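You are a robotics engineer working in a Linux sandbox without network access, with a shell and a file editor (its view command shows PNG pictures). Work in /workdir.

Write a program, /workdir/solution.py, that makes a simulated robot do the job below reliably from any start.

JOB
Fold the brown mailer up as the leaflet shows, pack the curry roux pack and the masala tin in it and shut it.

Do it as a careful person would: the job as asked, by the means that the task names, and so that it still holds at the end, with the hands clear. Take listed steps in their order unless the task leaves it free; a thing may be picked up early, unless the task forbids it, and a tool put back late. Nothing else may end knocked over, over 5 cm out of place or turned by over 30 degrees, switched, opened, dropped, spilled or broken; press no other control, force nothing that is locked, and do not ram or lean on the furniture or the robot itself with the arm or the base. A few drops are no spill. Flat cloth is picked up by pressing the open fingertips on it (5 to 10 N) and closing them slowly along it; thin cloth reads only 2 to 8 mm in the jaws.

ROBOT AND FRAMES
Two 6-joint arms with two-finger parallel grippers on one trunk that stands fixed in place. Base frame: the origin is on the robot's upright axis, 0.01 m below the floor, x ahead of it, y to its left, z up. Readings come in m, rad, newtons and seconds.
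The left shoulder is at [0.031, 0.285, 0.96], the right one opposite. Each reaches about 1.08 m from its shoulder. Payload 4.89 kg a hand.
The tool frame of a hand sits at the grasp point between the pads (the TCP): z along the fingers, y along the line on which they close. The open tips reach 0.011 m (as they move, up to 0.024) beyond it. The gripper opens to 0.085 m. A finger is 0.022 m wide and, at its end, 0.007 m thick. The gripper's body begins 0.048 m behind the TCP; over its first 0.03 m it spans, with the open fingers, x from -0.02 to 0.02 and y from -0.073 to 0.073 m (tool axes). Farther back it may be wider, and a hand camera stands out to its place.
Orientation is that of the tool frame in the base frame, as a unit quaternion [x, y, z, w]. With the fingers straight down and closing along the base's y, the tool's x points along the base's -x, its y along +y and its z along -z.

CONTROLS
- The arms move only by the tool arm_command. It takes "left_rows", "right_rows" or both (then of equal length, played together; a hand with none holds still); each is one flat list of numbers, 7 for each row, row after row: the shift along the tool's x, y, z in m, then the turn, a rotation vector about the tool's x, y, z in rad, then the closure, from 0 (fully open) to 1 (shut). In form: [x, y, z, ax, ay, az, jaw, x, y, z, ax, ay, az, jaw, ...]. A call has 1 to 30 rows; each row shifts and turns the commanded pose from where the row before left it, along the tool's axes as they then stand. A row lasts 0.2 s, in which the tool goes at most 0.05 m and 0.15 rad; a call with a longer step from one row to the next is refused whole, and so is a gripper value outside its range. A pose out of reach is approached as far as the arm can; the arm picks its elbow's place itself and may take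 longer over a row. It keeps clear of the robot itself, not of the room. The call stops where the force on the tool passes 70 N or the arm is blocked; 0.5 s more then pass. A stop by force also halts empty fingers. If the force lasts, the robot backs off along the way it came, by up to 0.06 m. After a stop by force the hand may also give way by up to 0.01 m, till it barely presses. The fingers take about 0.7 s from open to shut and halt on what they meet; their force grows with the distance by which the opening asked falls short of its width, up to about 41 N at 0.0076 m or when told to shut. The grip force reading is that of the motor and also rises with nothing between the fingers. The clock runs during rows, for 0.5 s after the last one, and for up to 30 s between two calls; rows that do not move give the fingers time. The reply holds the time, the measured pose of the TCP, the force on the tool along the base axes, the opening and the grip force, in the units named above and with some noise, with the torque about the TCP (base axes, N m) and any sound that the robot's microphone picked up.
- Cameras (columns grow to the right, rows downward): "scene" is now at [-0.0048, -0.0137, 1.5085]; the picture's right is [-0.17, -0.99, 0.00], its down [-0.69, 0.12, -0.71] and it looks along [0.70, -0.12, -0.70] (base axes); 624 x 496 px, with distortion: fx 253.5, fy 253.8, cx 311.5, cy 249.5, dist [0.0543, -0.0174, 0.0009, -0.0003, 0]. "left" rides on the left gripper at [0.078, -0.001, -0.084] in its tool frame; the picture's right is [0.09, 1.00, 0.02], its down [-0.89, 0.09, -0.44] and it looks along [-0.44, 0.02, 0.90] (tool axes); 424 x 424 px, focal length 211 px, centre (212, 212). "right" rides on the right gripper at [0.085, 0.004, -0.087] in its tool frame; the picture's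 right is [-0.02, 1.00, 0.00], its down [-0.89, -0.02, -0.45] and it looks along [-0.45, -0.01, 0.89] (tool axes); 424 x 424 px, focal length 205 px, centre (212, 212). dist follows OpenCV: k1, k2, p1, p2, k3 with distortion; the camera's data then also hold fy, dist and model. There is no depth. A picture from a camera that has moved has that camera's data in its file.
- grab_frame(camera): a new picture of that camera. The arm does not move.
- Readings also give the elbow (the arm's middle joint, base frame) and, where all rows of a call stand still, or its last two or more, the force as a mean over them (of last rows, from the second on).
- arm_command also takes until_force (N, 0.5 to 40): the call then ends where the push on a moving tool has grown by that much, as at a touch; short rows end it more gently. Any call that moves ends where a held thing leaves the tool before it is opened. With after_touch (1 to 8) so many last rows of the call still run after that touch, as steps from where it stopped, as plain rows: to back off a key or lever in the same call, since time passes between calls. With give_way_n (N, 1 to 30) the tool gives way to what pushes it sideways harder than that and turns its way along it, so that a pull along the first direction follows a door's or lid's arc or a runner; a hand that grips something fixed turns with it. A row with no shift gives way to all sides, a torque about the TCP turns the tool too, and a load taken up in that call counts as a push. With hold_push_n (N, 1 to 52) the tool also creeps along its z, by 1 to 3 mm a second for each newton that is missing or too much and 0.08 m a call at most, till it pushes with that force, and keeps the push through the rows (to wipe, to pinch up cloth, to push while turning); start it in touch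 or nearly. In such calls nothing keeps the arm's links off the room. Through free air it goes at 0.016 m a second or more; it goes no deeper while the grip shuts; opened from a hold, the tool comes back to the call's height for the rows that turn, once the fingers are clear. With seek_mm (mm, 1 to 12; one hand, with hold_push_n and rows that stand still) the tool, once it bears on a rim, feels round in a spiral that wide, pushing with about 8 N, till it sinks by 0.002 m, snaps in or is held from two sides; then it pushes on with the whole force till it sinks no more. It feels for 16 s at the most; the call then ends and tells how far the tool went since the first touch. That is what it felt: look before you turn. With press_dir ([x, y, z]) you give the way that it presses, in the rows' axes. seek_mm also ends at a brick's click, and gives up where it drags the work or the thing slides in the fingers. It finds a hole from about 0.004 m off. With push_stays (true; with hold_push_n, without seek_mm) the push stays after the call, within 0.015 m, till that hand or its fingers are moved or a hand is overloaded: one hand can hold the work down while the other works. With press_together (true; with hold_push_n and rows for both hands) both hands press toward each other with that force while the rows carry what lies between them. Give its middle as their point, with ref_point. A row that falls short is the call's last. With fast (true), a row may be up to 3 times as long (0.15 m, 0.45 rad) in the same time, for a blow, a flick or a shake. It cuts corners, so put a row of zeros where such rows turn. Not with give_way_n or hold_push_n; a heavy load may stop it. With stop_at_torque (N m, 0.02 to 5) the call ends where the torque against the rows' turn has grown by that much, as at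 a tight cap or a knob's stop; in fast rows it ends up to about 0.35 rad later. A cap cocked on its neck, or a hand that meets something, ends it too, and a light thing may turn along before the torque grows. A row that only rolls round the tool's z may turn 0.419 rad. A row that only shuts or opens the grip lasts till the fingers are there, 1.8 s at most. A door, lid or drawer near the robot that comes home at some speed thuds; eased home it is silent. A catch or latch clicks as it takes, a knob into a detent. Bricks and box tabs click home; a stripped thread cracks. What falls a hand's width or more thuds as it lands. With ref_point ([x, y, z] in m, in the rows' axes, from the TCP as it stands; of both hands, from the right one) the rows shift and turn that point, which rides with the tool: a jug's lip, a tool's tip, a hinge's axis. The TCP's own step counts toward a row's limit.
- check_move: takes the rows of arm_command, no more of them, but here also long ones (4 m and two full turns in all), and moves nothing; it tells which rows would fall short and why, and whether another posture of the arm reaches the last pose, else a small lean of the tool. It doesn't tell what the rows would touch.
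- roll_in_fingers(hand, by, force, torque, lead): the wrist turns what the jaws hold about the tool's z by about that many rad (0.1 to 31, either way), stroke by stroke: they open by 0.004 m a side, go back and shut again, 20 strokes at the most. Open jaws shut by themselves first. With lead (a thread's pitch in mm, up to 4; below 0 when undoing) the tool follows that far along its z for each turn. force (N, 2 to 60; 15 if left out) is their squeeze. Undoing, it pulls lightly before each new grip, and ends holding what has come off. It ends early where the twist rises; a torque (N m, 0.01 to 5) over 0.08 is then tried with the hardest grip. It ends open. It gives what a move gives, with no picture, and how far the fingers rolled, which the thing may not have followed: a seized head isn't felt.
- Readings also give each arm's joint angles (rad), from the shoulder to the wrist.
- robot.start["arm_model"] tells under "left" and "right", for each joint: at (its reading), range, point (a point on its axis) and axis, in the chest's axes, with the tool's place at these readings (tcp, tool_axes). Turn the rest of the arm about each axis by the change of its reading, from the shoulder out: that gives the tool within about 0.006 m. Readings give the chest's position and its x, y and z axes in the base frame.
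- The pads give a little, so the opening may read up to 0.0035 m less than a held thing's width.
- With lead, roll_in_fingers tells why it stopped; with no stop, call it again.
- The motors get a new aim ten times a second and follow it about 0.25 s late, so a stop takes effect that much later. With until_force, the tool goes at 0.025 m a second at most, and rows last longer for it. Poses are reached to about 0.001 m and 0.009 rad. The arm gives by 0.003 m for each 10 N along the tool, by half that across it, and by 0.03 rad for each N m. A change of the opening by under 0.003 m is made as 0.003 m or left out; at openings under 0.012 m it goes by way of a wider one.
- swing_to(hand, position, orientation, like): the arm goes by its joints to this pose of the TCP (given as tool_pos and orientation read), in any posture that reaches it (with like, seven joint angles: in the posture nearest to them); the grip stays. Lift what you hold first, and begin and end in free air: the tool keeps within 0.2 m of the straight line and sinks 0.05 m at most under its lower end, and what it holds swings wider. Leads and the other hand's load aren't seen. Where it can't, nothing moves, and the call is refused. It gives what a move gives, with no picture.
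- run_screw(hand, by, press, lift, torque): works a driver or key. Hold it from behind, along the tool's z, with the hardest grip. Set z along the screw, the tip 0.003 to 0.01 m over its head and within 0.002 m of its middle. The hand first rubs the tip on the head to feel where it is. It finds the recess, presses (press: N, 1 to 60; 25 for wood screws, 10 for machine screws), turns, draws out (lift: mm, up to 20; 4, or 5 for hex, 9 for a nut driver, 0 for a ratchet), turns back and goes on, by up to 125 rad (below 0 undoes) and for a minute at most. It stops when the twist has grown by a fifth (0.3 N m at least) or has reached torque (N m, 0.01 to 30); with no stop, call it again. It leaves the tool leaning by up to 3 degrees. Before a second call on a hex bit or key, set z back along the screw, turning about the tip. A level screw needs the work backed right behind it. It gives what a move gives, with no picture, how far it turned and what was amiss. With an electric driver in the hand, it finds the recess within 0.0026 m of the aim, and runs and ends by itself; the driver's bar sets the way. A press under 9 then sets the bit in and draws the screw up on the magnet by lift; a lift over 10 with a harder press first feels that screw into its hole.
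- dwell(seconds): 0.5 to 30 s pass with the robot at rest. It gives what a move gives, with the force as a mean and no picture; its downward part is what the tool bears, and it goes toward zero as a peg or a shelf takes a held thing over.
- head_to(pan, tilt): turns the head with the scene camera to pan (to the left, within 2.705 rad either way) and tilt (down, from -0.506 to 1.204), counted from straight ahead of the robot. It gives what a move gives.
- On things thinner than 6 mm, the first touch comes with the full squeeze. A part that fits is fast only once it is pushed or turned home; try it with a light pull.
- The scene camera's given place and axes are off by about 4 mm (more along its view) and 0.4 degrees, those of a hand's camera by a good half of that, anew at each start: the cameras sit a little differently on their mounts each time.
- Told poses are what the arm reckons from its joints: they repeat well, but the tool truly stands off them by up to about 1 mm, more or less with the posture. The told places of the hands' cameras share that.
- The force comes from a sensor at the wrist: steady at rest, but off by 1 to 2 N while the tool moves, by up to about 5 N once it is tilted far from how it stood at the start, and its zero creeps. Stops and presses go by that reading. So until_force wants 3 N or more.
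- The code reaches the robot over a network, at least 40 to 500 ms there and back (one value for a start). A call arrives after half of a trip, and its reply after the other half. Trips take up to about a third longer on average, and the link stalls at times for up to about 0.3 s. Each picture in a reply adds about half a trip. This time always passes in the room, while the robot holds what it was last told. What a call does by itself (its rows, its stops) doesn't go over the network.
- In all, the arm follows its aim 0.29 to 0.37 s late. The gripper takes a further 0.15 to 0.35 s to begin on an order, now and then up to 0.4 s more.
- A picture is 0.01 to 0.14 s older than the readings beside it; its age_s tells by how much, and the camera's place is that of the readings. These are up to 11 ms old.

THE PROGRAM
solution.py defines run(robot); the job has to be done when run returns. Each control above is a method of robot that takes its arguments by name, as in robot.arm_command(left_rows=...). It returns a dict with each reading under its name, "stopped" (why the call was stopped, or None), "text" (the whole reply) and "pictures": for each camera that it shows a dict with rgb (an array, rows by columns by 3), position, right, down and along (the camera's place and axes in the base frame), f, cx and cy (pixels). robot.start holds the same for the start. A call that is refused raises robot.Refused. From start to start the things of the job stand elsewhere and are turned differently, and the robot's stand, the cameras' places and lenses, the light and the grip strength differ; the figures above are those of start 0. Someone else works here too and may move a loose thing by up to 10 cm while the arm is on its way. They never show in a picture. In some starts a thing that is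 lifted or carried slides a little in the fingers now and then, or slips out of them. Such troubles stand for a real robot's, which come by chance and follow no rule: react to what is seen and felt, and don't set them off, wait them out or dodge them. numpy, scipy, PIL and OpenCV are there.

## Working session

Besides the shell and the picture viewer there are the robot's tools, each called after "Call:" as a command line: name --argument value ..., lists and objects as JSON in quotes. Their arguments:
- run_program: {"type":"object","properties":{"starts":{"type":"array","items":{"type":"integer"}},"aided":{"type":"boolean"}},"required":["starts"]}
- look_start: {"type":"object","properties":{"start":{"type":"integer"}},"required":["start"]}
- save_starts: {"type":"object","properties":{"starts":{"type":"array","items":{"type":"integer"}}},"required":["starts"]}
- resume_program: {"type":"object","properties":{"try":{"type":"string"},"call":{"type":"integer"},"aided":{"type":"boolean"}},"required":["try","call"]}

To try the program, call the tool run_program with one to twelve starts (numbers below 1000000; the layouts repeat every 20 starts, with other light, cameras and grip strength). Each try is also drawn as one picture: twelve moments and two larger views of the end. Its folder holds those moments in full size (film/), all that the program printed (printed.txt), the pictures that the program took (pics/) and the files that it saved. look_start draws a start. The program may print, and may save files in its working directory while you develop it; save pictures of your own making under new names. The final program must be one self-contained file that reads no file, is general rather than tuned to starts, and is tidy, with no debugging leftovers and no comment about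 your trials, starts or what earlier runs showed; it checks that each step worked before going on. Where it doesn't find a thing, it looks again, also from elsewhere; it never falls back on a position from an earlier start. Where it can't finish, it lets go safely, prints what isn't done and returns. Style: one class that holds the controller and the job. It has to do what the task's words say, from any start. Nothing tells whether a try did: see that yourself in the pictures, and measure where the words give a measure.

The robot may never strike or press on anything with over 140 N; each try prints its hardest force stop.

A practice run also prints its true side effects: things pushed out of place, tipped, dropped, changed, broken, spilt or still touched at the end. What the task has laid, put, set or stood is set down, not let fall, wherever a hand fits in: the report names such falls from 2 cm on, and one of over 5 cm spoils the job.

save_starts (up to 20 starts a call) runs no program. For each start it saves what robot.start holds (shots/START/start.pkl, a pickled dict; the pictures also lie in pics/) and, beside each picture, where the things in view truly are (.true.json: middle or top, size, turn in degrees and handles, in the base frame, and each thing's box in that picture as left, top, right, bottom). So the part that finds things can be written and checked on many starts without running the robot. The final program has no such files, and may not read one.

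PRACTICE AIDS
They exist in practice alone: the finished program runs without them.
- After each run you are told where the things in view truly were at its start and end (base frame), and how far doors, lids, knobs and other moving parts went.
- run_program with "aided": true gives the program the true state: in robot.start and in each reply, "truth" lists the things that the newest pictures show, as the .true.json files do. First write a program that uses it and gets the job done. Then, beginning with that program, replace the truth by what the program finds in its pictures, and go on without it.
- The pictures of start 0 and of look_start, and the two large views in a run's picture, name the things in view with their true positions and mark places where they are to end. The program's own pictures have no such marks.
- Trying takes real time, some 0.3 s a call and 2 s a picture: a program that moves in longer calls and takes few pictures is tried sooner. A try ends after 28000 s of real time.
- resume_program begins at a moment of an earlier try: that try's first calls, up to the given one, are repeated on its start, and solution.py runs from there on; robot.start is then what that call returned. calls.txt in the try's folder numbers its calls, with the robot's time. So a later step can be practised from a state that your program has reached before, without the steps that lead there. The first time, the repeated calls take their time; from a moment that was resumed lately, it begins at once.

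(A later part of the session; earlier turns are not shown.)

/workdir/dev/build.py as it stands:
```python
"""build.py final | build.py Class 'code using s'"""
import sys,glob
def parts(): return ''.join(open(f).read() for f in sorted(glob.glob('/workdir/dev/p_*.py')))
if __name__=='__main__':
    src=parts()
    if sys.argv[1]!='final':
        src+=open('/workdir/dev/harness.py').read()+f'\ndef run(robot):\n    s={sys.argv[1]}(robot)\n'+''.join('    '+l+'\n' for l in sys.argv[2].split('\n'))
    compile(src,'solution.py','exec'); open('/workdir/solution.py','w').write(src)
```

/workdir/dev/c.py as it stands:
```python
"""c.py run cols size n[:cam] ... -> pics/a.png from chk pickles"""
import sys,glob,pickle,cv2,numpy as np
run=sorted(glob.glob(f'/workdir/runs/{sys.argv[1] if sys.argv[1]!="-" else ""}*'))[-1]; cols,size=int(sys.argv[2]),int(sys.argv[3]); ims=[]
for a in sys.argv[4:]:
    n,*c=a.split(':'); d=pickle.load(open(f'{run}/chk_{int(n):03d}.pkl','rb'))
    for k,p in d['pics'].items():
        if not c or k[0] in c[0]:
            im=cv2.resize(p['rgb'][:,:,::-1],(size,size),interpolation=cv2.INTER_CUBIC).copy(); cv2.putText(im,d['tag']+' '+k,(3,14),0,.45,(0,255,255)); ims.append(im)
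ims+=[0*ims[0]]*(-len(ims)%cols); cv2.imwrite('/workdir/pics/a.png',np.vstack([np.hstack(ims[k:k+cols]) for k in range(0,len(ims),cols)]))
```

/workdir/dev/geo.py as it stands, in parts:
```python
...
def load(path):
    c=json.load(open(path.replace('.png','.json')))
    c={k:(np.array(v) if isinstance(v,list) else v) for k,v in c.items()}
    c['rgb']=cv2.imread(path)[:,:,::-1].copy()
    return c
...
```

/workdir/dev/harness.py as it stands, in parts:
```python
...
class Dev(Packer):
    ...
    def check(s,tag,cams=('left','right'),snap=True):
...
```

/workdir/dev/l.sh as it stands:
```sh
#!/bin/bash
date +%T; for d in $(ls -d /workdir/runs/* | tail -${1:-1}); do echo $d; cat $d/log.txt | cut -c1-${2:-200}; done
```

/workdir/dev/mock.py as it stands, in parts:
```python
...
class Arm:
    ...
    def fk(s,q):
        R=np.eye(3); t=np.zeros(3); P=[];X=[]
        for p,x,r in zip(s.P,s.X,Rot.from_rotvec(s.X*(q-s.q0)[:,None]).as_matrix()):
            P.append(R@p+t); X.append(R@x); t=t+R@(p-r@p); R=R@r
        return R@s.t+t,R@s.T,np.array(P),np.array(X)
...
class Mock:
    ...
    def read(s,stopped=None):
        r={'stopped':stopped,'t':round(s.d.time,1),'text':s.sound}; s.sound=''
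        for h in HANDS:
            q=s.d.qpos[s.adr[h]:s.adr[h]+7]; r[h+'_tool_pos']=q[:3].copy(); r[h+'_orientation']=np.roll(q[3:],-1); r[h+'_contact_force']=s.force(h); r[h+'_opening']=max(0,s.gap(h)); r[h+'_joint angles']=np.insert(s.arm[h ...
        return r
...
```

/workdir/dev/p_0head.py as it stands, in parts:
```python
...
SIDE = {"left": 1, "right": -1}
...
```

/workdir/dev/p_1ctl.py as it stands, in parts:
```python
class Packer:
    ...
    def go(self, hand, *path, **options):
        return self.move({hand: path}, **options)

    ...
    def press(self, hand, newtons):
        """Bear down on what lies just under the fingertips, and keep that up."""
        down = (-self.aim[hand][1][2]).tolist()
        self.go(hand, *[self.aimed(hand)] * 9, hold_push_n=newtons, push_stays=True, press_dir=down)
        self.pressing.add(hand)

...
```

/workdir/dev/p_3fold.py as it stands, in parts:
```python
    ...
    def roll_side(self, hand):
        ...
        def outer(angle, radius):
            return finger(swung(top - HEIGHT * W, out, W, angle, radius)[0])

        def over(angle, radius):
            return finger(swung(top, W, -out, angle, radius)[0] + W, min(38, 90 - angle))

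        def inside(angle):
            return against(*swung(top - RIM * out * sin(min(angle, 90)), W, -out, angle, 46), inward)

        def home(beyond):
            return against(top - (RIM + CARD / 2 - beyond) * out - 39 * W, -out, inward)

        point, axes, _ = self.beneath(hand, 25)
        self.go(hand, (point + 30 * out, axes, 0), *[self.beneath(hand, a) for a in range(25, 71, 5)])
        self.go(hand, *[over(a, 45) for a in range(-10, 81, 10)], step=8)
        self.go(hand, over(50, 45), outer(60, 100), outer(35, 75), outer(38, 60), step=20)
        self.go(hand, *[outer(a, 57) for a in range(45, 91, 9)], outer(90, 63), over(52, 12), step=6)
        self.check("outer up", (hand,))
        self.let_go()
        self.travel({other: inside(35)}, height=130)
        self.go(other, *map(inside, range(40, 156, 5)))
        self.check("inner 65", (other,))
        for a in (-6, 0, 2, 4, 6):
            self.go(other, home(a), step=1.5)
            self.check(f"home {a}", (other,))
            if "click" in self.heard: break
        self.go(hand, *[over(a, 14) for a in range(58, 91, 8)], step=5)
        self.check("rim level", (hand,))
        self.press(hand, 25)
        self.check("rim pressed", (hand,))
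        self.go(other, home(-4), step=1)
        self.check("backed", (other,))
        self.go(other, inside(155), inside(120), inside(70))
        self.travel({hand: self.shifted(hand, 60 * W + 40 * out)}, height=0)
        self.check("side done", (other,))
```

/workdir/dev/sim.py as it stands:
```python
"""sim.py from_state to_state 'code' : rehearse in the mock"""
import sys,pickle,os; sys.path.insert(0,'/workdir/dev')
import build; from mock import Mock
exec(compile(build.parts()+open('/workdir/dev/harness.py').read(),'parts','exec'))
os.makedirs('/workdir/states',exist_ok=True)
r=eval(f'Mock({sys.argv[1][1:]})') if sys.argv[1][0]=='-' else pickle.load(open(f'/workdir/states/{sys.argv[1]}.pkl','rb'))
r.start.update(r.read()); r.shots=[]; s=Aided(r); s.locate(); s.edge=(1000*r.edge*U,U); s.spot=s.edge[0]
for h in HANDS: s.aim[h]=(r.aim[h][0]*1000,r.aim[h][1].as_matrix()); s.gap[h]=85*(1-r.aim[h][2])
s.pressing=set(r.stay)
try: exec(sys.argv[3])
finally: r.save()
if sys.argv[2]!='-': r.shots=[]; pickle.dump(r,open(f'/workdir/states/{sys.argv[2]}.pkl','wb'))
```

```bash
cd /workdir && python3 - <<'EOF'
s=open('dev/p_3fold.py').read()
s=s.replace('''outer(90, 63), over(52, 12), step=6)
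''','''outer(90, 63), over(50, 13), over(60, 13), step=6)
        self.press(hand, 16)
''').replace("range(58, 91, 8)","range(66, 91, 8)").replace("over(a, 14)","over(a, 13)")
open('dev/p_3fold.py','w').write(s)
EOF
python3 dev/sim.py b2 - 's.holder="left"; s.az=0; s.el=15; s.roll_side("right")' | grep -v astray
```

```text
[39.9] outer up: F=90 B=90 lfe=97 rfe=97 lbe=97 rbe=97 LO=90 LT=60 LI=5 | [ 0.3 -0.4  1.5] yaw 0 tilt 0 Fl [ 2.6 -0.4 11.1] Fr [-1.5  3.2 15.2] gaps 3.0 0.0
        l+face|Fwall:41 l-face|Fwall:41 linner|llid wing:0 louter|lBear:3 louter|lFear:3 lwall top|llid wing:0 r+pad|linner:2 r+pad|louter:2 r-pad|linner:8 r-pad|louter:2 r-pad|lwall top:9 {'arms': 169}
[47.8] inner 65: B=89 lfe=91 lbe=92 LT=99 LI=53 lid=-1 | [ 0.2 -1.1  1.5] yaw 0 tilt 0 Fl [ 5.8 -4.2  2.1] Fr [-0.7  1.8 15.5] gaps 0.0 0.0
        l+face|Fwall:41 l+pad|linner:7 l-face|Fwall:40 louter|lBear:2 louter|lFear:2 lwall top|lBear:14 lwall top|lFear:12 r-pad|linner:8 r-pad|lwall top:15 {'arms': 159}
[49.5] home -6: lfe=90 lbe=90 LO=89 LT=98 LI=62 lid=0 | [-0.7 -1.5  1.5] yaw 0 tilt 0 Fl [14.   1.7  4.2] Fr [-7.3  0.7 15.8] gaps 0.0 0.0
        l+pad|linner:13 l-pad|linner:5 linner tab|base:9 linner|lBear:1 linner|lFear:1 louter|lBear:2 louter|lFear:2 lwall top|lBear:9 lwall top|lFear:9 r-pad|lwall top:17 {'arms': 159}
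[50.7] home 0: lfe=93 lbe=93 LT=84 LI=79 | [-3.2 -1.9  1.5] yaw 0 tilt 0 Fl [17.9  0.6  6. ] Fr [-13.1  -0.3  16. ] gaps 0.0 0.0
        l+pad|linner:18 l-pad|linner:5 linner tab|base:15 linner|lBear:1 linner|lFear:2 lwall top|lBear:1 lwall top|lFear:2 r-pad|lwall top:21 {'arms': 153}
[51.4] home 2: LO=90 LT=72 LI=97 | [-3.2 -1.9  1.5] yaw 0 tilt 0 Fl [15.4  0.5  6.9] Fr [-12.5  -0.3  15.9] gaps 0.0 0.0
        l+pad|linner:12 l-pad|linner:6 linner tab|base:15 louter|lBear:1 louter|lFear:1 r-pad|lwall top:20 {'arms': 151}
[52.0] home 4: LT=68 LI=105 | [-3.2 -1.9  1.5] yaw 0 tilt 0 Fl [15.   0.5  7.1] Fr [-12.7  -0.3  15.8] gaps 0.0 0.0
        l+pad|linner:11 l-pad|linner:6 linner tab|base:16 louter|lBear:2 louter|lFear:1 r-pad|lwall top:20 {'arms': 149}
[52.6] home 6: lfe=92 lbe=92 LT=65 LI=111 | [-3.2 -1.9  1.5] yaw 0 tilt 0 Fl [14.1  0.5  7. ] Fr [-12.8  -0.3  15.7] gaps 0.0 0.0
        l+pad|linner:9 l-coupler|lid:0 l-pad|linner:7 linner tab|base:17 louter|lBear:2 louter|lFear:2 r-pad|lwall top:20 {'arms': 147}
[53.7] rim level:  | [-3.2 -1.9  1.5] yaw 0 tilt 0 Fl [14.1  0.5  6.6] Fr [-16.2   3.   24. ] gaps 0.0 0.0
        l+pad|linner:8 l-pad|linner:7 linner tab|base:47 louter|lBear:4 louter|lFear:4 r-pad|lwall top:24 {'arms': 91}
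[55.7] rim pressed:  | [-3.2 -1.9  1.5] yaw 0 tilt 0 Fl [14.1  0.5  6.4] Fr [-15.5   2.8  25.1] gaps 0.0 0.0
        l+pad|linner:8 l-pad|linner:7 linner tab|base:46 louter|lBear:3 louter|lFear:3 r-pad|lwall top:25 {'arms': 91}
[58.2] backed:  | [-1.  -2.3  1.5] yaw 0 tilt 0 Fl [-0.1 -0.2 -0. ] Fr [-8.5  1.5 25.1] gaps 0.0 0.0
        l+pad|linner:6 l-pad|linner:5 linner tab|base:46 louter|lBear:5 louter|lFear:4 r-pad|lwall top:25 {'arms': 92}
[61.7] side done: lfe=90 lbe=90 | [ 1.7 -2.8  1.5] yaw 0 tilt 0 Fl [0. 0. 0.] Fr [0. 0. 0.] gaps 0.0 0.0
        linner tab|base:37 linner|lBear:1 linner|lFear:2 louter|lBear:3 louter|lFear:2 r-pad|lwall top:25 {'arms': 109}
```

```bash
cd /workdir && python3 - <<'EOF'
s=open('dev/p_3fold.py').read()
s=s.replace("angle, 46), inward)","angle, 51), inward)").replace("* out - 39 * W, -out, inward)","* out + (0.45 * beyond - 37) * W, -out, inward)").replace("(-6, 0, 2, 4, 6)","(-6, 0, 3, 6, 9, 12)")
open('dev/p_3fold.py','w').write(s)
EOF
python3 dev/sim.py b2 - 's.holder="left"; s.az=0; s.el=15; s.roll_side("right")' | grep -v astray
python3 dev/build.py Aided 's.resume(741.); s.holder="left"; s.lift_side("right"); s.square_back("right"); s.roll_side("right")'
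```

```text
[39.9] outer up: F=90 B=90 lfe=97 rfe=97 lbe=97 rbe=97 LO=90 LT=60 LI=5 | [ 0.3 -0.4  1.5] yaw 0 tilt 0 Fl [ 2.6 -0.4 11.1] Fr [-1.5  3.2 15.2] gaps 3.0 0.0
        l+face|Fwall:41 l-face|Fwall:41 linner|llid wing:0 louter|lBear:3 louter|lFear:3 lwall top|llid wing:0 r+pad|linner:2 r+pad|louter:2 r-pad|linner:8 r-pad|louter:2 r-pad|lwall top:9 {'arms': 169}
[47.8] inner 65: B=88 lfe=92 lbe=93 LT=99 LI=55 | [ 0.8 -0.7  1.5] yaw 0 tilt 0 Fl [ 3.6 -2.6  1.3] Fr [-0.8  1.6 15. ] gaps 0.0 0.0
        l+face|Fwall:41 l+pad|linner:7 l-face|Fwall:40 linner|lBear:1 louter|lBear:2 louter|lFear:2 lwall top|lBear:14 lwall top|lFear:11 r-pad|linner:9 r-pad|lwall top:15 {'arms': 163}
[49.9] home -6: lbe=91 LO=89 LT=98 LI=62 | [-1.2 -1.6  1.5] yaw 0 tilt 0 Fl [14.6  1.8  0.6] Fr [-9.1 -0.  15.6] gaps 0.0 0.0
        l+pad|linner:14 l-pad|linner:1 linner tab|base:9 linner|lBear:1 linner|lFear:2 lwall top|lBear:8 lwall top|lFear:7 r-pad|lwall top:21 {'arms': 159}
[51.1] home 0: lfe=93 lbe=92 LO=90 LT=66 LI=107 | [-1.4 -1.7  1.5] yaw 0 tilt 0 Fl [ 7.7  1.5 -3.7] Fr [-8.4 -0.2 15.3] gaps 0.0 0.0
        l+pad|linner:13 l-pad|linner:2 linner tab|base:9 linner|lBear:1 linner|lFear:1 louter|lBear:1 louter|lFear:1 r-pad|lwall top:19 {'arms': 152}
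[52.0] home 3: lfe=91 lbe=91 LT=64 LI=114 | [-1.4 -1.7  1.5] yaw 0 tilt 0 Fl [ 6.7  0.7 -4.3] Fr [-8.5 -0.2 15.3] gaps 0.0 0.0
        l+pad|linner:5 l-pad|linner:3 linner tab|base:6 louter|lBear:2 louter|lFear:1 r-pad|lwall top:17 {'arms': 149}
[52.8] home 6: lfe=90 lbe=90 LT=73 LI=107 | [-1.8 -1.4  1.5] yaw 0 tilt 0 Fl [11.4  0.3 -7. ] Fr [-8.8 -0.3 15.5] gaps 0.0 0.0
        l+pad|linner:7 l-pad|linner:5 linner|lBear:3 linner|lFear:2 louter|lBear:3 louter|lFear:1 r-pad|lwall top:18 {'arms': 146}
[53.6] home 9: LT=70 LI=110 | [-3.3 -1.2  1.5] yaw 0 tilt 0 Fl [15.8  0.3 -9.1] Fr [-13.8  -0.4  15.5] gaps 0.0 0.0
        l+pad|linner:9 l-pad|linner:7 linner tab|lFear:1 linner|lBear:3 linner|lFear:4 louter|lBear:3 louter|lFear:2 r-pad|lwall top:20 {'arms': 143}
[54.5] home 12: LT=66 LI=114 | [-4.9 -1.   1.5] yaw 0 tilt 0 Fl [ 20.    0.3 -11.3] Fr [-18.3  -0.4  15.4] gaps 0.0 0.0
        l+pad|linner:12 l-pad|linner:8 linner tab|lBear:1 linner tab|lFear:1 linner|lBear:4 linner|lFear:5 louter|lBear:5 louter|lFear:4 r-pad|lwall top:23 {'arms': 140}
    t 55.5 TEXT ['click']
[55.5] rim level: LT=90 LI=90 | [-7.6 -1.   1.5] yaw 1 tilt 0 Fl [13.1 -1.1 -9.3] Fr [-10.8   0.8  16.3] gaps 0.1 0.0
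        l+pad|linner:12 l-pad|linner:7 linner tab|lFear:0 linner tab|table:6 linner|lBear:4 linner|lFear:5 louter|lBear:6 louter|lFear:4 r-pad|lwall top:21 {'arms': 82, 'left CLICK': 1}
[57.6] rim pressed:  | [-7.7 -1.   1.5] yaw 1 tilt 0 Fl [12.9 -1.3 -8.3] Fr [-10.4   0.1  24.9] gaps 0.0 0.0
        l+pad|linner:11 l-pad|linner:3 linner tab|lFear:0 linner tab|table:15 linner|lBear:1 linner|lFear:2 louter|lBear:2 louter|lFear:2 r-pad|lwall top:25 {'arms': 81}
[61.4] backed:  | [-5.2 -1.1  1.5] yaw 1 tilt 0 Fl [0. 0. 0.] Fr [-2.4 -0.  24.8] gaps 0.0 0.0
        l+pad|linner:9 l-pad|linner:2 linner tab|lFear:1 linner tab|table:20 linner|lBear:2 linner|lFear:2 louter|lBear:4 louter|lFear:5 r-pad|lwall top:25 {'arms': 82}
[64.9] side done: LT=88 LI=92 | [-4.5 -1.3  1.5] yaw 1 tilt 0 Fl [0. 0. 0.] Fr [0. 0. 0.] gaps 0.0 0.0
        linner tab|table:20 linner|lBear:1 linner|lFear:1 louter|lBear:1 louter|lFear:1 r-pad|lwall top:25 {'arms': 112}
```

Call:
resume_program --try "022_start7" --call 80 --aided true

```text
start 7: the program ran to its end; ended at 337 s after 44 calls; force stops 0; side effects: none; picture: runs/024_start7/film.png
truly, at the start (base frame, m): brown mailer middle [0.753, 0.076, 0.742], turned -86.0 degrees; curry roux pack middle [0.983, 0.39, 0.75], turned 91.0 degrees; brown mailer inside top [0.757, 0.077, 0.744], turned -86.0 degrees; masala tin middle [0.907, -0.109, 0.749], turned -24.0 degrees; brown mailer right inner wall middle [0.767, -0.117, 0.742], turned to -0.0 degrees (shut 90.0, open 0.0); brown mailer right wall top middle [0.764, -0.083, 0.742], turned to -0.0 degrees (shut 90.0, open 0.0); brown mailer left inner wall middle [0.738, 0.27, 0.742], turned to -0.0 degrees (shut 90.0, open 0.0); brown mailer right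 front ear middle [0.679, -0.042, 0.742], turned to -0.0 degrees (shut 90.0, open 0.0); brown mailer right outer wall middle [0.762, -0.048, 0.742], turned to -0.0 degrees (shut 90.0, open 0.0); brown mailer left wall top middle [0.741, 0.236, 0.742], turned to -0.0 degrees (shut 90.0, open 0.0); brown mailer left front ear middle [0.663, 0.183, 0.742], turned to -0.0 degrees (shut 90.0, open 0.0); brown mailer left outer wall middle [0.744, 0.201, 0.742], turned to -0.0 degrees (shut 90.0, open 0.0); brown mailer right back ear middle [0.842, -0.03, 0.742], turned to 0.0 degrees (shut 90.0, open 0.0); brown mailer left back ear middle [0.826, 0.195, 0.742], turned to 0.0 degrees (shut 90.0, open 0.0); brown mailer front wall middle [0.67, 0.07, 0.742], turned to 0.0 degrees (shut 90.0, open 0.0); brown mailer right lid wing middle [0.924, -0.016, 0.742], turned to 0.0 degrees (shut 90.0, open 0.0)
truly, at the end (base frame, m): brown mailer middle [0.725, 0.057, 0.742], turned 97.0 degrees; curry roux pack middle [0.983, 0.39, 0.75], turned 91.0 degrees; brown mailer inside top [0.721, 0.056, 0.744], turned 97.0 degrees; masala tin middle [0.941, -0.099, 0.749], turned -56.0 degrees; brown mailer left inner wall middle [0.742, -0.078, 0.829], turned to 1.2 degrees (shut 90.0, open 0.0); brown mailer left wall top middle [0.742, -0.075, 0.795], turned to 33.2 degrees (shut 90.0, open 0.0); brown mailer left lid wing middle [0.659, -0.057, 0.851], turned to -1.4 degrees (shut 90.0, open 0.0); brown mailer left back ear middle [0.7, -0.035, 0.777], turned to 95.4 degrees (shut 90.0, open 0.0); brown mailer left front ear middle [0.77, -0.025, 0.776], turned to 99.2 degrees (shut 90.0, open 0.0); brown mailer left outer wall middle [0.739, -0.055, 0.767], turned to 51.5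 degrees (shut 90.0, open 0.0); brown mailer lid middle [0.647, 0.047, 0.852], turned to -0.9 degrees (shut 90.0, open 0.0); brown mailer front wall middle [0.782, 0.064, 0.773], turned to 80.5 degrees (shut 90.0, open 0.0); brown mailer back wall middle [0.667, 0.049, 0.773], turned to 76.1 degrees (shut 90.0, open 0.0); brown mailer tuck flap middle [0.627, 0.044, 0.927], turned to -0.1 degrees (shut 90.0, open 0.0); brown mailer right front ear middle [0.749, 0.147, 0.776], turned to 99.2 degrees (shut 90.0, open 0.0); brown mailer right back ear middle [0.678, 0.14, 0.777], turned to 92.8 degrees (shut 90.0, open 0.0)
truly, parts that move: brown mailer right inner wall turns from 90 (shut) to 0 (open) degrees: -0 at the start, -0 to -0 on the way, -0 at the end; brown mailer right wall top turns from 90 (shut) to 0 (open) degrees: -0 at the start, -0 to 0.8 on the way, 0.8 at the end; brown mailer left inner wall turns from 90 (shut) to 0 (open) degrees: -0 at the start, -0 to 11.2 on the way, 1.2 at the end; brown mailer right front ear turns from 90 (shut) to 0 (open) degrees: -0 at the start, -0 to 100.4 on the way, 99.2 at the end; brown mailer right outer wall turns from 90 (shut) to 0 (open) degrees: -0 at the start, -0.9 to 2.5 on the way, 0.5 at the end; brown mailer left wall top turns from 90 (shut) to 0 (open) degrees: -0 at the start, -0 to 69.2 on the way, 33.2 at the end; brown mailer left front ear turns from 90 (shut) to 0 (open) degrees: -0 at the start, -0 to 114 on the way, 99.2 at the end; brown mailer left outer wall turns from 90 (shut) to 0 (open) degrees: -0 at the start, -0 to 91.1 on the way, 51.5 at the end
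```

```bash
cd /workdir && sh dev/l.sh | grep -v astray
```

```text
13:58:25
/workdir/runs/024_start7
    frame [725.7   0.4 741. ] 89.83379294447325
[296.8] 1 outer up: F=91 B=91 lfe=113 rfe=100 rbe=93 LO=91 LT=33 LI=1 lid=1 lw=-1 | [ 5.6 -2.3  1. ] yaw -1 tilt 0 Fl [10.6 -0.3  9.6] Fr [-16.4  -0.    6.6] gaps 3.2 0.0
    t 307.9 TEXT ['the left forearm leant on something, up to 7 N']
[307.9] 2 inner 65: F=83 B=90 lfe=88 lbe=95 LO=85 lid=2 lw=-5 tuck=1 | [16.6  5.8 10. ] yaw 7 tilt 5 Fl [-0.5 -0.1 -0.5] Fr [-2.5 -1.  -1.6] gaps 0.0 0.0
    t 310.7 TEXT ['the left forearm leant on something, up to 17 N']
[310.7] 3 home -6: lfe=90 LO=90 lw=-7 | [12.6  5.8 13. ] yaw 7 tilt 7 Fl [ 0.3  0.6 -1. ] Fr [-5.8 -1.  -2.1] gaps 0.0 0.0
    t 312.7 TEXT ['the left forearm leant on something, up to 18 N']
[312.7] 4 home 0:  | [10.6  5.7 14. ] yaw 7 tilt 8 Fl [ 5.6  0.1 -3.1] Fr [-11.6  -0.5  -1.8] gaps 0.0 0.0
    t 314.3 TEXT ['the left forearm leant on something, up to 18 N']
[314.3] 5 home 3:  | [ 9.6  4.7 15. ] yaw 7 tilt 8 Fl [ 9.1  0.  -3.7] Fr [-14.2   0.4  -1. ] gaps 0.0 0.0
    t 316.0 TEXT ['the left forearm leant on something, up to 16 N']
[316.0] 6 home 6: lw=-6 | [ 8.6  4.7 16. ] yaw 7 tilt 9 Fl [12.1 -0.2 -4.5] Fr [-16.2   1.3  -0.4] gaps 0.0 0.0
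    t 317.6 TEXT ['the left forearm leant on something, up to 14 N']
[317.6] 7 home 9: F=82 lw=-4 tuck=3 | [ 7.6  2.7 17. ] yaw 6 tilt 9 Fl [13.6  3.  -0.4] Fr [-19.7  -1.8  -1. ] gaps 0.0 0.0
    t 319.2 TEXT ['the left forearm leant on something, up to 12 N']
[319.2] 8 home 12: lbe=94 | [ 6.6  1.7 17. ] yaw 6 tilt 10 Fl [18.6  2.1 -0.9] Fr [-21.9  -1.5  -0.5] gaps 0.0 0.0
    t 322.0 TEXT ['the left forearm leant on something, up to 6 N']
[322.0] 9 rim level: B=89 lfe=88 lbe=89 LO=83 RO=1 lid=1 lw=-2 tuck=2 | [ 12.6 -12.2   9. ] yaw 2 tilt 8 Fl [43.3  4.8  7.2] Fr [-44.3  -4.5  -9. ] gaps 0.0 0.0
    t 324.8 TEXT ['the left forearm leant on something, up to 30 N']
[324.8] 10 rim pressed: B=71 lfe=96 lbe=93 LO=91 lid=12 tuck=10 | [  8.6 -13.3   1. ] yaw 1 tilt 0 Fl [39.6 -0.2 -9.8] Fr [-44.4  -2.   20.4] gaps 0.0 0.0
    t 329.4 TEXT ['the left forearm leant on something, up to 20 N']
[329.4] 11 backed: F=81 B=75 lfe=114 lbe=100 LO=88 lid=-1 tuck=-0 | [17.6 -9.2  1. ] yaw 1 tilt 0 Fl [24.5  0.2 -2.3] Fr [-26.3  -0.6   9.6] gaps 0.0 0.0
[336.3] 12 side done: lfe=99 lbe=95 LO=52 | [56.6  0.9  1. ] yaw 7 tilt 0 Fl [-0.3  0.2 -0.4] Fr [-0.   0.3 -0.5] gaps 0.0 0.0
```

```bash
cd /workdir && python3 dev/c.py 024 4 400 1 2 4 8; python3 -c "
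import pickle
for n in (1,2,4):
  d=pickle.load(open(f'runs/024_start7/chk_00{n}.pkl','rb')); print(d['state']['text'])
" | grep -v "chest\|head"; cp pics/a.png pics/b.png; ls runs/024_start7/film
```

```text
t: 296.8
left_tool_pos: [0.779, 0.0549, 0.799]
left_orientation: [0.706, 0.697, -0.087, 0.092]
left_contact_force: [0.3, 10.6, 9.6]
left_mean force: [-0.05, 10.45, 9.76]
left_wrist_torque: [0.4, -0.12, -0.36]
left_opening: 0.0032
left_finger_force: 24.9
left_joint angles: [0.229, 0.894, 0.0, 1.211, 2.168, 1.325, -1.347]
left_elbow: [0.3809, 0.3381, 1.226]
right_tool_pos: [0.7365, -0.1091, 0.8059]
right_orientation: [-0.663, 0.699, 0.24, 0.124]
right_contact_force: [0.0, -16.4, 6.6]
right_mean force: [-1.82, -16.64, 5.17]
right_still pressing with: 16
right_wrist_torque: [0.16, 0.02, 0.03]
right_opening: 0.0
right_finger_force: 19.9
right_joint angles: [0.079, 0.808, 0.0, 1.386, 2.07, 1.037, -1.475]
right_elbow: [0.3658, -0.3891, 1.2539]
right joints allow a turn about the tool's z of: [4.538, -1.571]
t: 307.9
left_tool_pos: [0.7345, -0.0454, 0.7834]
left_orientation: [0.677, 0.691, -0.2, 0.153]
left_contact_force: [0.1, -0.5, -0.5]
left_wrist_torque: [0.02, 0.02, -0.01]
left_opening: 0.0
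left_finger_force: 24.5
left_joint angles: [0.293, 0.934, 0.0, 1.257, 2.285, 1.07, -1.234]
left_elbow: [0.3849, 0.3141, 1.2132]
right_tool_pos: [0.7351, -0.1034, 0.7862]
right_orientation: [-0.663, 0.697, 0.243, 0.123]
right_contact_force: [1.0, -2.5, -1.6]
right_still pressing with: 16
right_wrist_torque: [0.14, -0.02, 0.01]
right_opening: 0.0
right_finger_force: 24.0
right_joint angles: [0.086, 0.838, 0.0, 1.391, 2.105, 1.031, -1.471]
right_elbow: [0.374, -0.3862, 1.2439]
left joints allow a turn about the tool's z of: [1.745, -4.189]
the left forearm leant on something, up to 7 N
t: 312.7
left_tool_pos: [0.736, -0.0599, 0.7888]
left_orientation: [0.677, 0.693, -0.197, 0.151]
left_contact_force: [-0.1, 5.6, -3.1]
left_wrist_torque: [0.08, 0.01, 0.03]
left_opening: 0.0
left_finger_force: 24.1
left_joint angles: [0.314, 0.944, 0.0, 1.218, 2.269, 1.079, -1.208]
left_elbow: [0.3848, 0.3069, 1.209]
right_tool_pos: [0.7353, -0.1068, 0.7864]
right_orientation: [-0.664, 0.697, 0.24, 0.122]
right_contact_force: [0.5, -11.6, -1.8]
right_still pressing with: 16
right_wrist_torque: [0.03, -0.03, 0.08]
right_opening: 0.0
right_finger_force: 19.8
right_joint angles: [0.082, 0.836, 0.0, 1.393, 2.103, 1.038, -1.473]
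right_elbow: [0.3741, -0.3869, 1.2449]
left joints allow a turn about the tool's z of: [1.745, -4.189]
the left forearm leant on something, up to 18 N
00_253s.png
01_269s.png
02_269s.png
03_286s.png
04_286s.png
05_302s.png
06_302s.png
07_319s.png
08_319s.png
09_336s.png
10_336s.png
11_337s.png
```

View /workdir/pics/b.png

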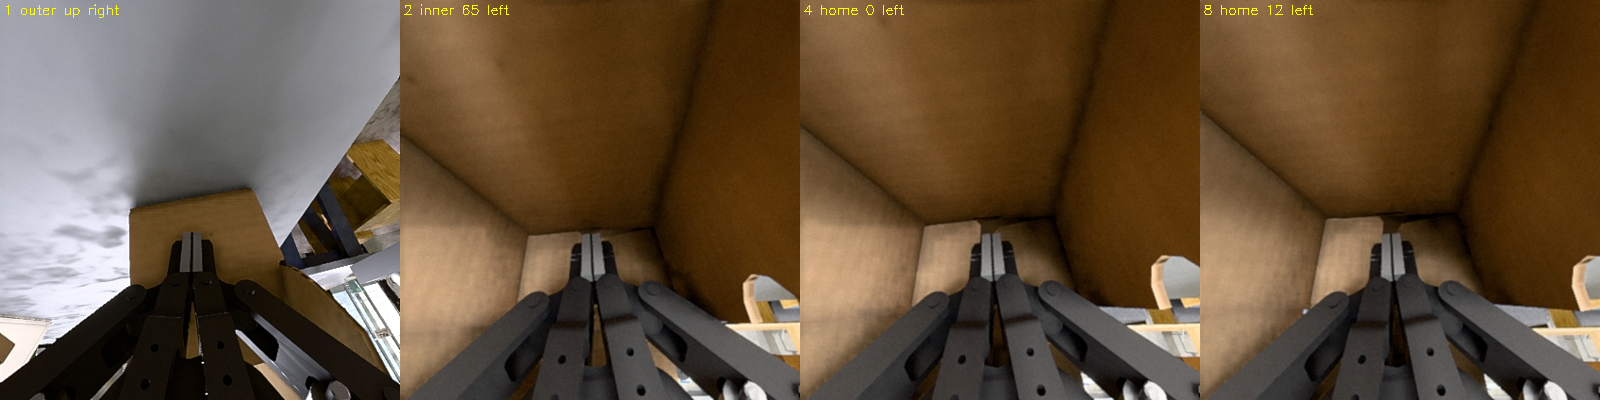

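View /workdir/runs/024_start7/film.png

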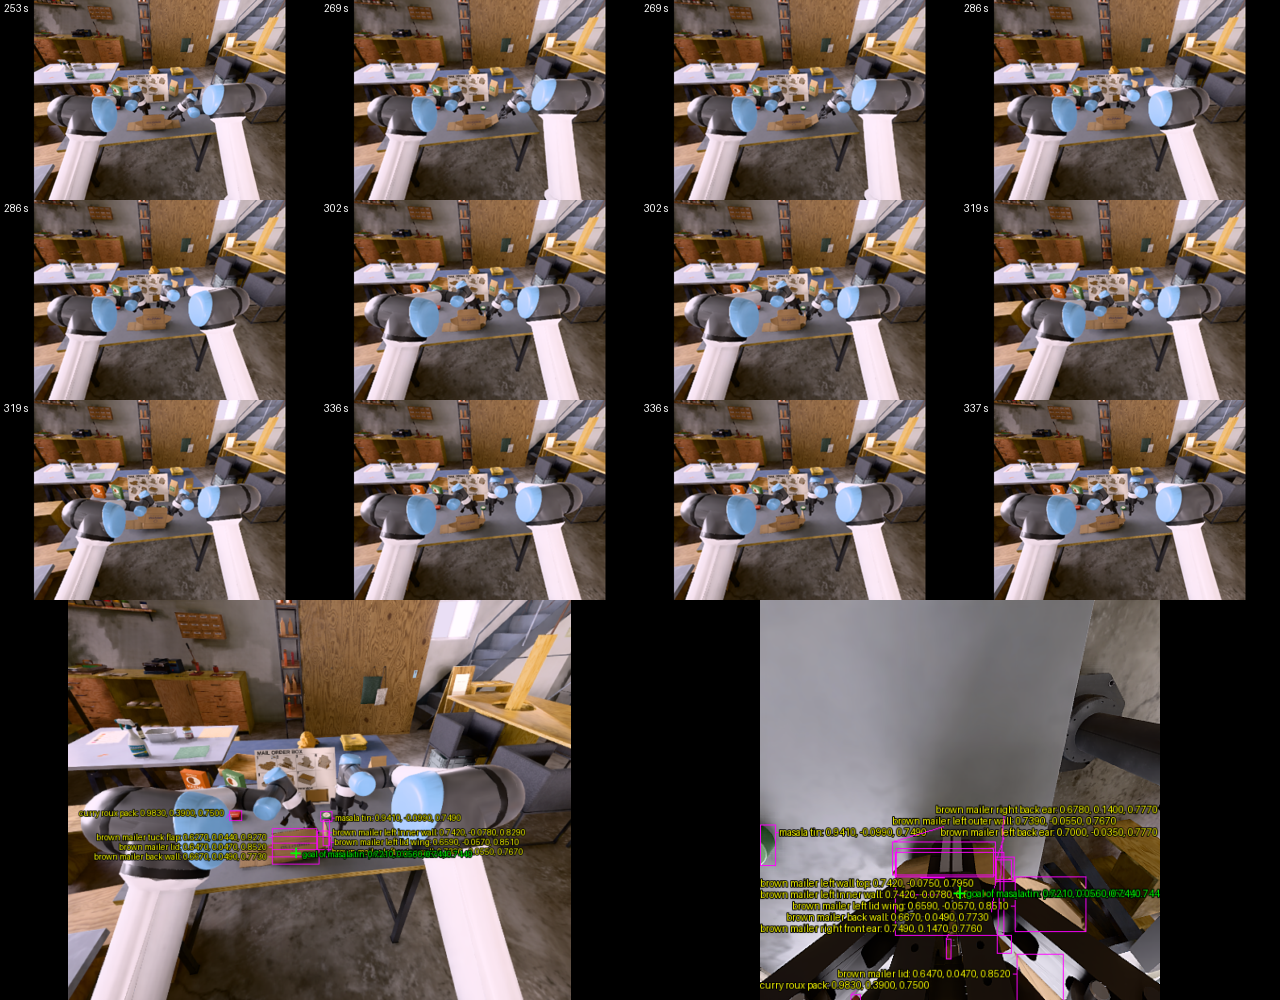

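```bash
cd /workdir && python3 - <<'EOF'
s=open('dev/p_3fold.py').read()
s=s.replace('''range(45, 91, 9)], outer(90, 63), over(50, 13), over(60, 13), step=6)
''','''range(42, 88, 9)], outer(87, 72), step=6)
        self.check("risen", (hand,))
        self.go(hand, over(35, 15), over(50, 14), over(60, 13), step=3)
        self.check("on corner", (hand,))
''')
open('dev/p_3fold.py','w').write(s)
EOF
python3 dev/build.py Aided 's.resume(741.); s.holder="left"; s.lift_side("right"); s.square_back("right"); s.roll_side("right")'
```

```text
(no output)
```

Call:
resume_program --try "022_start7" --call 80 --aided true

```text
start 7: the program ran to its end; ended at 338 s after 47 calls; force stops 0; side effects: none; picture: runs/025_start7/film.png
truly, at the start (base frame, m): brown mailer middle [0.753, 0.076, 0.742], turned -86.0 degrees; curry roux pack middle [0.983, 0.39, 0.75], turned 91.0 degrees; brown mailer inside top [0.757, 0.077, 0.744], turned -86.0 degrees; masala tin middle [0.907, -0.109, 0.749], turned -24.0 degrees; brown mailer right inner wall middle [0.767, -0.117, 0.742], turned to -0.0 degrees (shut 90.0, open 0.0); brown mailer right wall top middle [0.764, -0.083, 0.742], turned to -0.0 degrees (shut 90.0, open 0.0); brown mailer left inner wall middle [0.738, 0.27, 0.742], turned to -0.0 degrees (shut 90.0, open 0.0); brown mailer right front ear middle [0.679, -0.042, 0.742], turned to -0.0 degrees (shut 90.0, open 0.0); brown mailer right outer wall middle [0.762, -0.048, 0.742], turned to -0.0 degrees (shut 90.0, open 0.0); brown mailer left wall top middle [0.741, 0.236, 0.742], turned to -0.0 degrees (shut 90.0, open 0.0); brown mailer left front ear middle [0.663, 0.183, 0.742], turned to -0.0 degrees (shut 90.0, open 0.0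); brown mailer left outer wall middle [0.744, 0.201, 0.742], turned to -0.0 degrees (shut 90.0, open 0.0); brown mailer right back ear middle [0.842, -0.03, 0.742], turned to 0.0 degrees (shut 90.0, open 0.0); brown mailer left back ear middle [0.826, 0.195, 0.742], turned to 0.0 degrees (shut 90.0, open 0.0); brown mailer front wall middle [0.67, 0.07, 0.742], turned to 0.0 degrees (shut 90.0, open 0.0); brown mailer right lid wing middle [0.924, -0.016, 0.742], turned to 0.0 degrees (shut 90.0, open 0.0)
truly, at the end (base frame, m): brown mailer middle [0.724, -0.005, 0.742], turned 93.0 degrees; curry roux pack middle [0.983, 0.39, 0.75], turned 91.0 degrees; brown mailer inside top [0.72, -0.005, 0.744], turned 93.0 degrees; masala tin middle [0.941, -0.099, 0.749], turned -56.0 degrees; brown mailer lid middle [0.672, -0.007, 0.855], turned to 1.1 degrees (shut 90.0, open 0.0); brown mailer left lid wing middle [0.676, -0.112, 0.855], turned to -1.4 degrees (shut 90.0, open 0.0); brown mailer left wall top middle [0.728, -0.095, 0.805], turned to 93.9 degrees (shut 90.0, open 0.0); brown mailer front wall middle [0.776, -0.002, 0.773], turned to 89.0 degrees (shut 90.0, open 0.0); brown mailer left inner wall middle [0.728, -0.091, 0.774], turned to 85.4 degrees (shut 90.0, open 0.0); brown mailer back wall middle [0.672, -0.007, 0.774], turned to 89.1 degrees (shut 90.0, open 0.0); brown mailer left front ear middle [0.757, -0.093, 0.773], turned to 89.8 degrees (shut 90.0, open 0.0); brown mailer left outer wall middle [0.728, -0.098, 0.774], turned to 89.6 degrees (shut 90.0, open 0.0); brown mailer tuck flap middle [0.673, -0.007, 0.933], turned to 1.1 degrees (shut 90.0, open 0.0); brown mailer left back ear middle [0.699, -0.096, 0.773], turned to 89.8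 degrees (shut 90.0, open 0.0); brown mailer right lid wing middle [0.667, 0.098, 0.855], turned to 0.7 degrees (shut 90.0, open 0.0); brown mailer right outer wall middle [0.718, 0.12, 0.742], turned to 0.0 degrees (shut 90.0, open 0.0)
truly, parts that move: brown mailer right inner wall turns from 90 (shut) to 0 (open) degrees: -0 at the start, -0 to -0 on the way, -0 at the end; brown mailer right wall top turns from 90 (shut) to 0 (open) degrees: -0 at the start, -0 to -0 on the way, -0 at the end; brown mailer left inner wall turns from 90 (shut) to 0 (open) degrees: -0 at the start, -0 to 109.4 on the way, 85.4 at the end; brown mailer right front ear turns from 90 (shut) to 0 (open) degrees: -0 at the start, -0 to 100.4 on the way, 100.4 at the end; brown mailer right outer wall turns from 90 (shut) to 0 (open) degrees: -0 at the start, -0 to 0.8 on the way, 0 at the end; brown mailer left wall top turns from 90 (shut) to 0 (open) degrees: -0 at the start, -0 to 98.6 on the way, 93.9 at the end; brown mailer left front ear turns from 90 (shut) to 0 (open) degrees: -0 at the start, -0 to 99.3 on the way, 89.8 at the end; brown mailer left outer wall turns from 90 (shut) to 0 (open) degrees: -0 at the start, -0 to 90.5 on the way, 89.6 at the end
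```

```bash
cd /workdir && sh dev/l.sh | grep -v astray
```

```text
14:02:26
/workdir/runs/025_start7
    frame [725.7   0.4 741. ] 89.83379294447325
[293.4] 1 risen: F=90 B=91 lfe=99 rfe=100 rbe=93 LO=84 LT=33 LI=1 lid=1 lw=-2 | [-0.4 -1.3  1. ] yaw 0 tilt 0 Fl [-1.   1.4 10.2] Fr [-1.5 -0.7 -2.6] gaps 2.9 0.0
[296.0] 2 on corner: LO=90 LT=52 | [-0.4 -1.3  1. ] yaw 0 tilt 0 Fl [-1.3  0.9  9.7] Fr [-3.   0.5  0.7] gaps 2.9 0.0
[298.8] 3 outer up: LT=62 | [-0.4 -1.3  1. ] yaw 0 tilt 0 Fl [-1.1  0.6  9.5] Fr [-0.8  3.7 15.8] gaps 2.9 0.0
[310.0] 4 inner 65: B=89 LT=99 LI=54 tuck=1 | [-0.4 -1.3  1. ] yaw 0 tilt 0 Fl [ 1.3 -0.7  0.7] Fr [-2.8  2.3 16.3] gaps 0.0 0.0
[312.8] 5 home -6: F=89 LO=89 LI=63 | [-0.4 -1.3  1. ] yaw 0 tilt 0 Fl [11.2 -0.4 -1.3] Fr [-7.4  2.2 15.9] gaps 0.0 0.0
[314.9] 6 home 0: lfe=89 lbe=89 LT=84 LI=83 | [-2.4 -1.3  1. ] yaw 0 tilt 0 Fl [13.1  0.  -3. ] Fr [-10.5   1.6  16.4] gaps 0.0 0.0
    t 316.5 TEXT ['the left forearm leant on something, up to 6 N']
[316.5] 7 home 3: LO=90 LT=70 LI=103 | [-2.4 -1.3  1. ] yaw 1 tilt 0 Fl [ 9.8  0.8 -4.5] Fr [-8.   0.8 15.9] gaps 0.0 0.0
    t 318.1 TEXT ['the left forearm leant on something, up to 9 N']
[318.1] 8 home 6: LT=69 LI=109 | [-3.4 -0.3  2. ] yaw 1 tilt 1 Fl [ 7.5  0.8 -4.3] Fr [-11.    0.9  16.5] gaps 0.0 0.0
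    t 319.8 TEXT ['the left forearm leant on something, up to 11 N']
[319.8] 9 home 9: LT=72 LI=108 lid=2 | [-3.4 -0.3  3. ] yaw 2 tilt 1 Fl [11.1  0.8 -4. ] Fr [-12.6   0.8  16.3] gaps 0.0 0.0
    t 321.4 TEXT ['the left forearm leant on something, up to 7 N']
[321.4] 10 home 12: lid=1 | [-5.4  0.7  1. ] yaw 2 tilt 0 Fl [16.3 -0.4 -4. ] Fr [-13.4   1.   16.6] gaps 0.0 0.0
    t 323.2 TEXT ['heard: click']
[323.2] 11 rim level: LT=84 LI=95 | [-7.4 -0.3  1. ] yaw 3 tilt 0 Fl [ 19.1   2.  -11.3] Fr [-20.2  -0.2  17.6] gaps 0.0 0.0
[326.0] 12 rim pressed: LT=87 LI=92 | [-7.4 -0.3  1. ] yaw 3 tilt 0 Fl [ 19.3   2.2 -12.9] Fr [-19.5   2.1  25.3] gaps 0.0 0.0
[330.6] 13 backed: lfe=91 lbe=91 LT=93 LI=86 | [-7.4 -0.3  1. ] yaw 3 tilt 0 Fl [ 6.9 -0.1 -5.2] Fr [-13.5  -0.4  24.2] gaps 0.0 0.0
[337.9] 14 side done: lfe=90 lbe=90 | [-5.4  1.7  1. ] yaw 3 tilt 0 Fl [-0.4  0.4 -0.3] Fr [-0.3  0.1 -0.1] gaps 0.0 0.0
```

```bash
cd /workdir
cat > /tmp/a.py <<'EOF'
import sys,pickle,numpy as np; sys.path.insert(0,'/workdir/dev')
from mock import Arm
np.set_printoptions(precision=0,suppress=True)
st=pickle.load(open('/workdir/shots/7/start.pkl','rb'))
print(st['arm_model']['left'])
for run,n in (('025',4),('025',7),('025',9),('023',9),('024',2)):
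  d=pickle.load(open(f'/workdir/runs/{run}_start7/chk_{n:03d}.pkl','rb'))
  for h in('left',):
    a=Arm(st['arm_model'][h]); t,T,P,X=a.fk(np.array(d['state'][h+'_joint angles'])[[0,1,3,4,5,6]])
    print(run,n,h,[(1000*p-d['origin'])@d['axes'] for p in [t,*P[2:]]], (X[3]@d['axes']*100),(X[4]@d['axes']*100))
EOF
python3 /tmp/a.py
```

```text
{'at': [-0.24155, 0.15516, 0.0, 1.77099, 1.92615, 1.57027, -0.24208], 'range': [[-2.96706, 2.96706], [-1.65806, 1.95477], [0.0, 0.0], [0.03491, 2.86234], [-1.15192, 4.76475], [-2.96706, 2.96706], [-3.05433, 3.05433]], 'point': [[0.06, 0.42, 0.0], [0.093, 0.286, 0.0], [0.093, 0.286, 0.0], [0.1255, 0.4289, 0.4199], [0.4823, 0.5168, 0.2835], [0.5127, 0.3935, 0.2835], [0.6098, 0.4174, 0.1835]], 'axis': [[0.0, 0.0, -1.0], [-0.2392, 0.971, 0.0], [0.0, 0.0, 0.0], [-0.2392, 0.971, 0.0], [0.2392, -0.971, 0.0], [0.971, 0.2392, -0.0001], [-0.0001, 0.0005, 1.0]], 'slides': [False, False, False, False, False, False, False], 'tcp': [0.6098, 0.4173, 0.0414], 'tool_axes': [[-1.0, 0.0005, -0.0001], [0.0005, 1.0, -0.0005], [0.0001, -0.0005, -1.0]]}
025 4 left [array([-46.,  -9.,  42.]), array([313., 341., 471.]), array([222.,  35., 244.]), array([100.,  72., 244.]), array([ 23., -18., 166.])] [-96.  29.   0.] [-28. -95.   9.]
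025 7 left [array([-63., -10.,  47.]), array([305., 341., 467.]), array([204.,  30., 250.]), array([ 83.,  69., 250.]), array([  5., -19., 172.])] [-95.  31.   0.] [-31. -95.  10.]
025 9 left [array([-68., -10.,  50.]), array([302., 341., 466.]), array([199.,  29., 252.]), array([ 78.,  69., 252.]), array([ -1., -19., 175.])] [-95.  31.   0.] [-31. -94.  10.]
023 9 left [array([-56., -13.,  50.]), array([308., 346., 475.]), array([211.,  43., 246.]), array([ 90.,  81., 246.]), array([ 12., -13., 175.])] [-95.  30.  -0.] [-30. -94.  17.]
024 2 left [array([-45.,  -9.,  42.]), array([313., 341., 472.]), array([222.,  36., 244.]), array([100.,  72., 244.]), array([ 23., -17., 166.])] [-96.  29.  -0.] [-28. -95.   9.]
```

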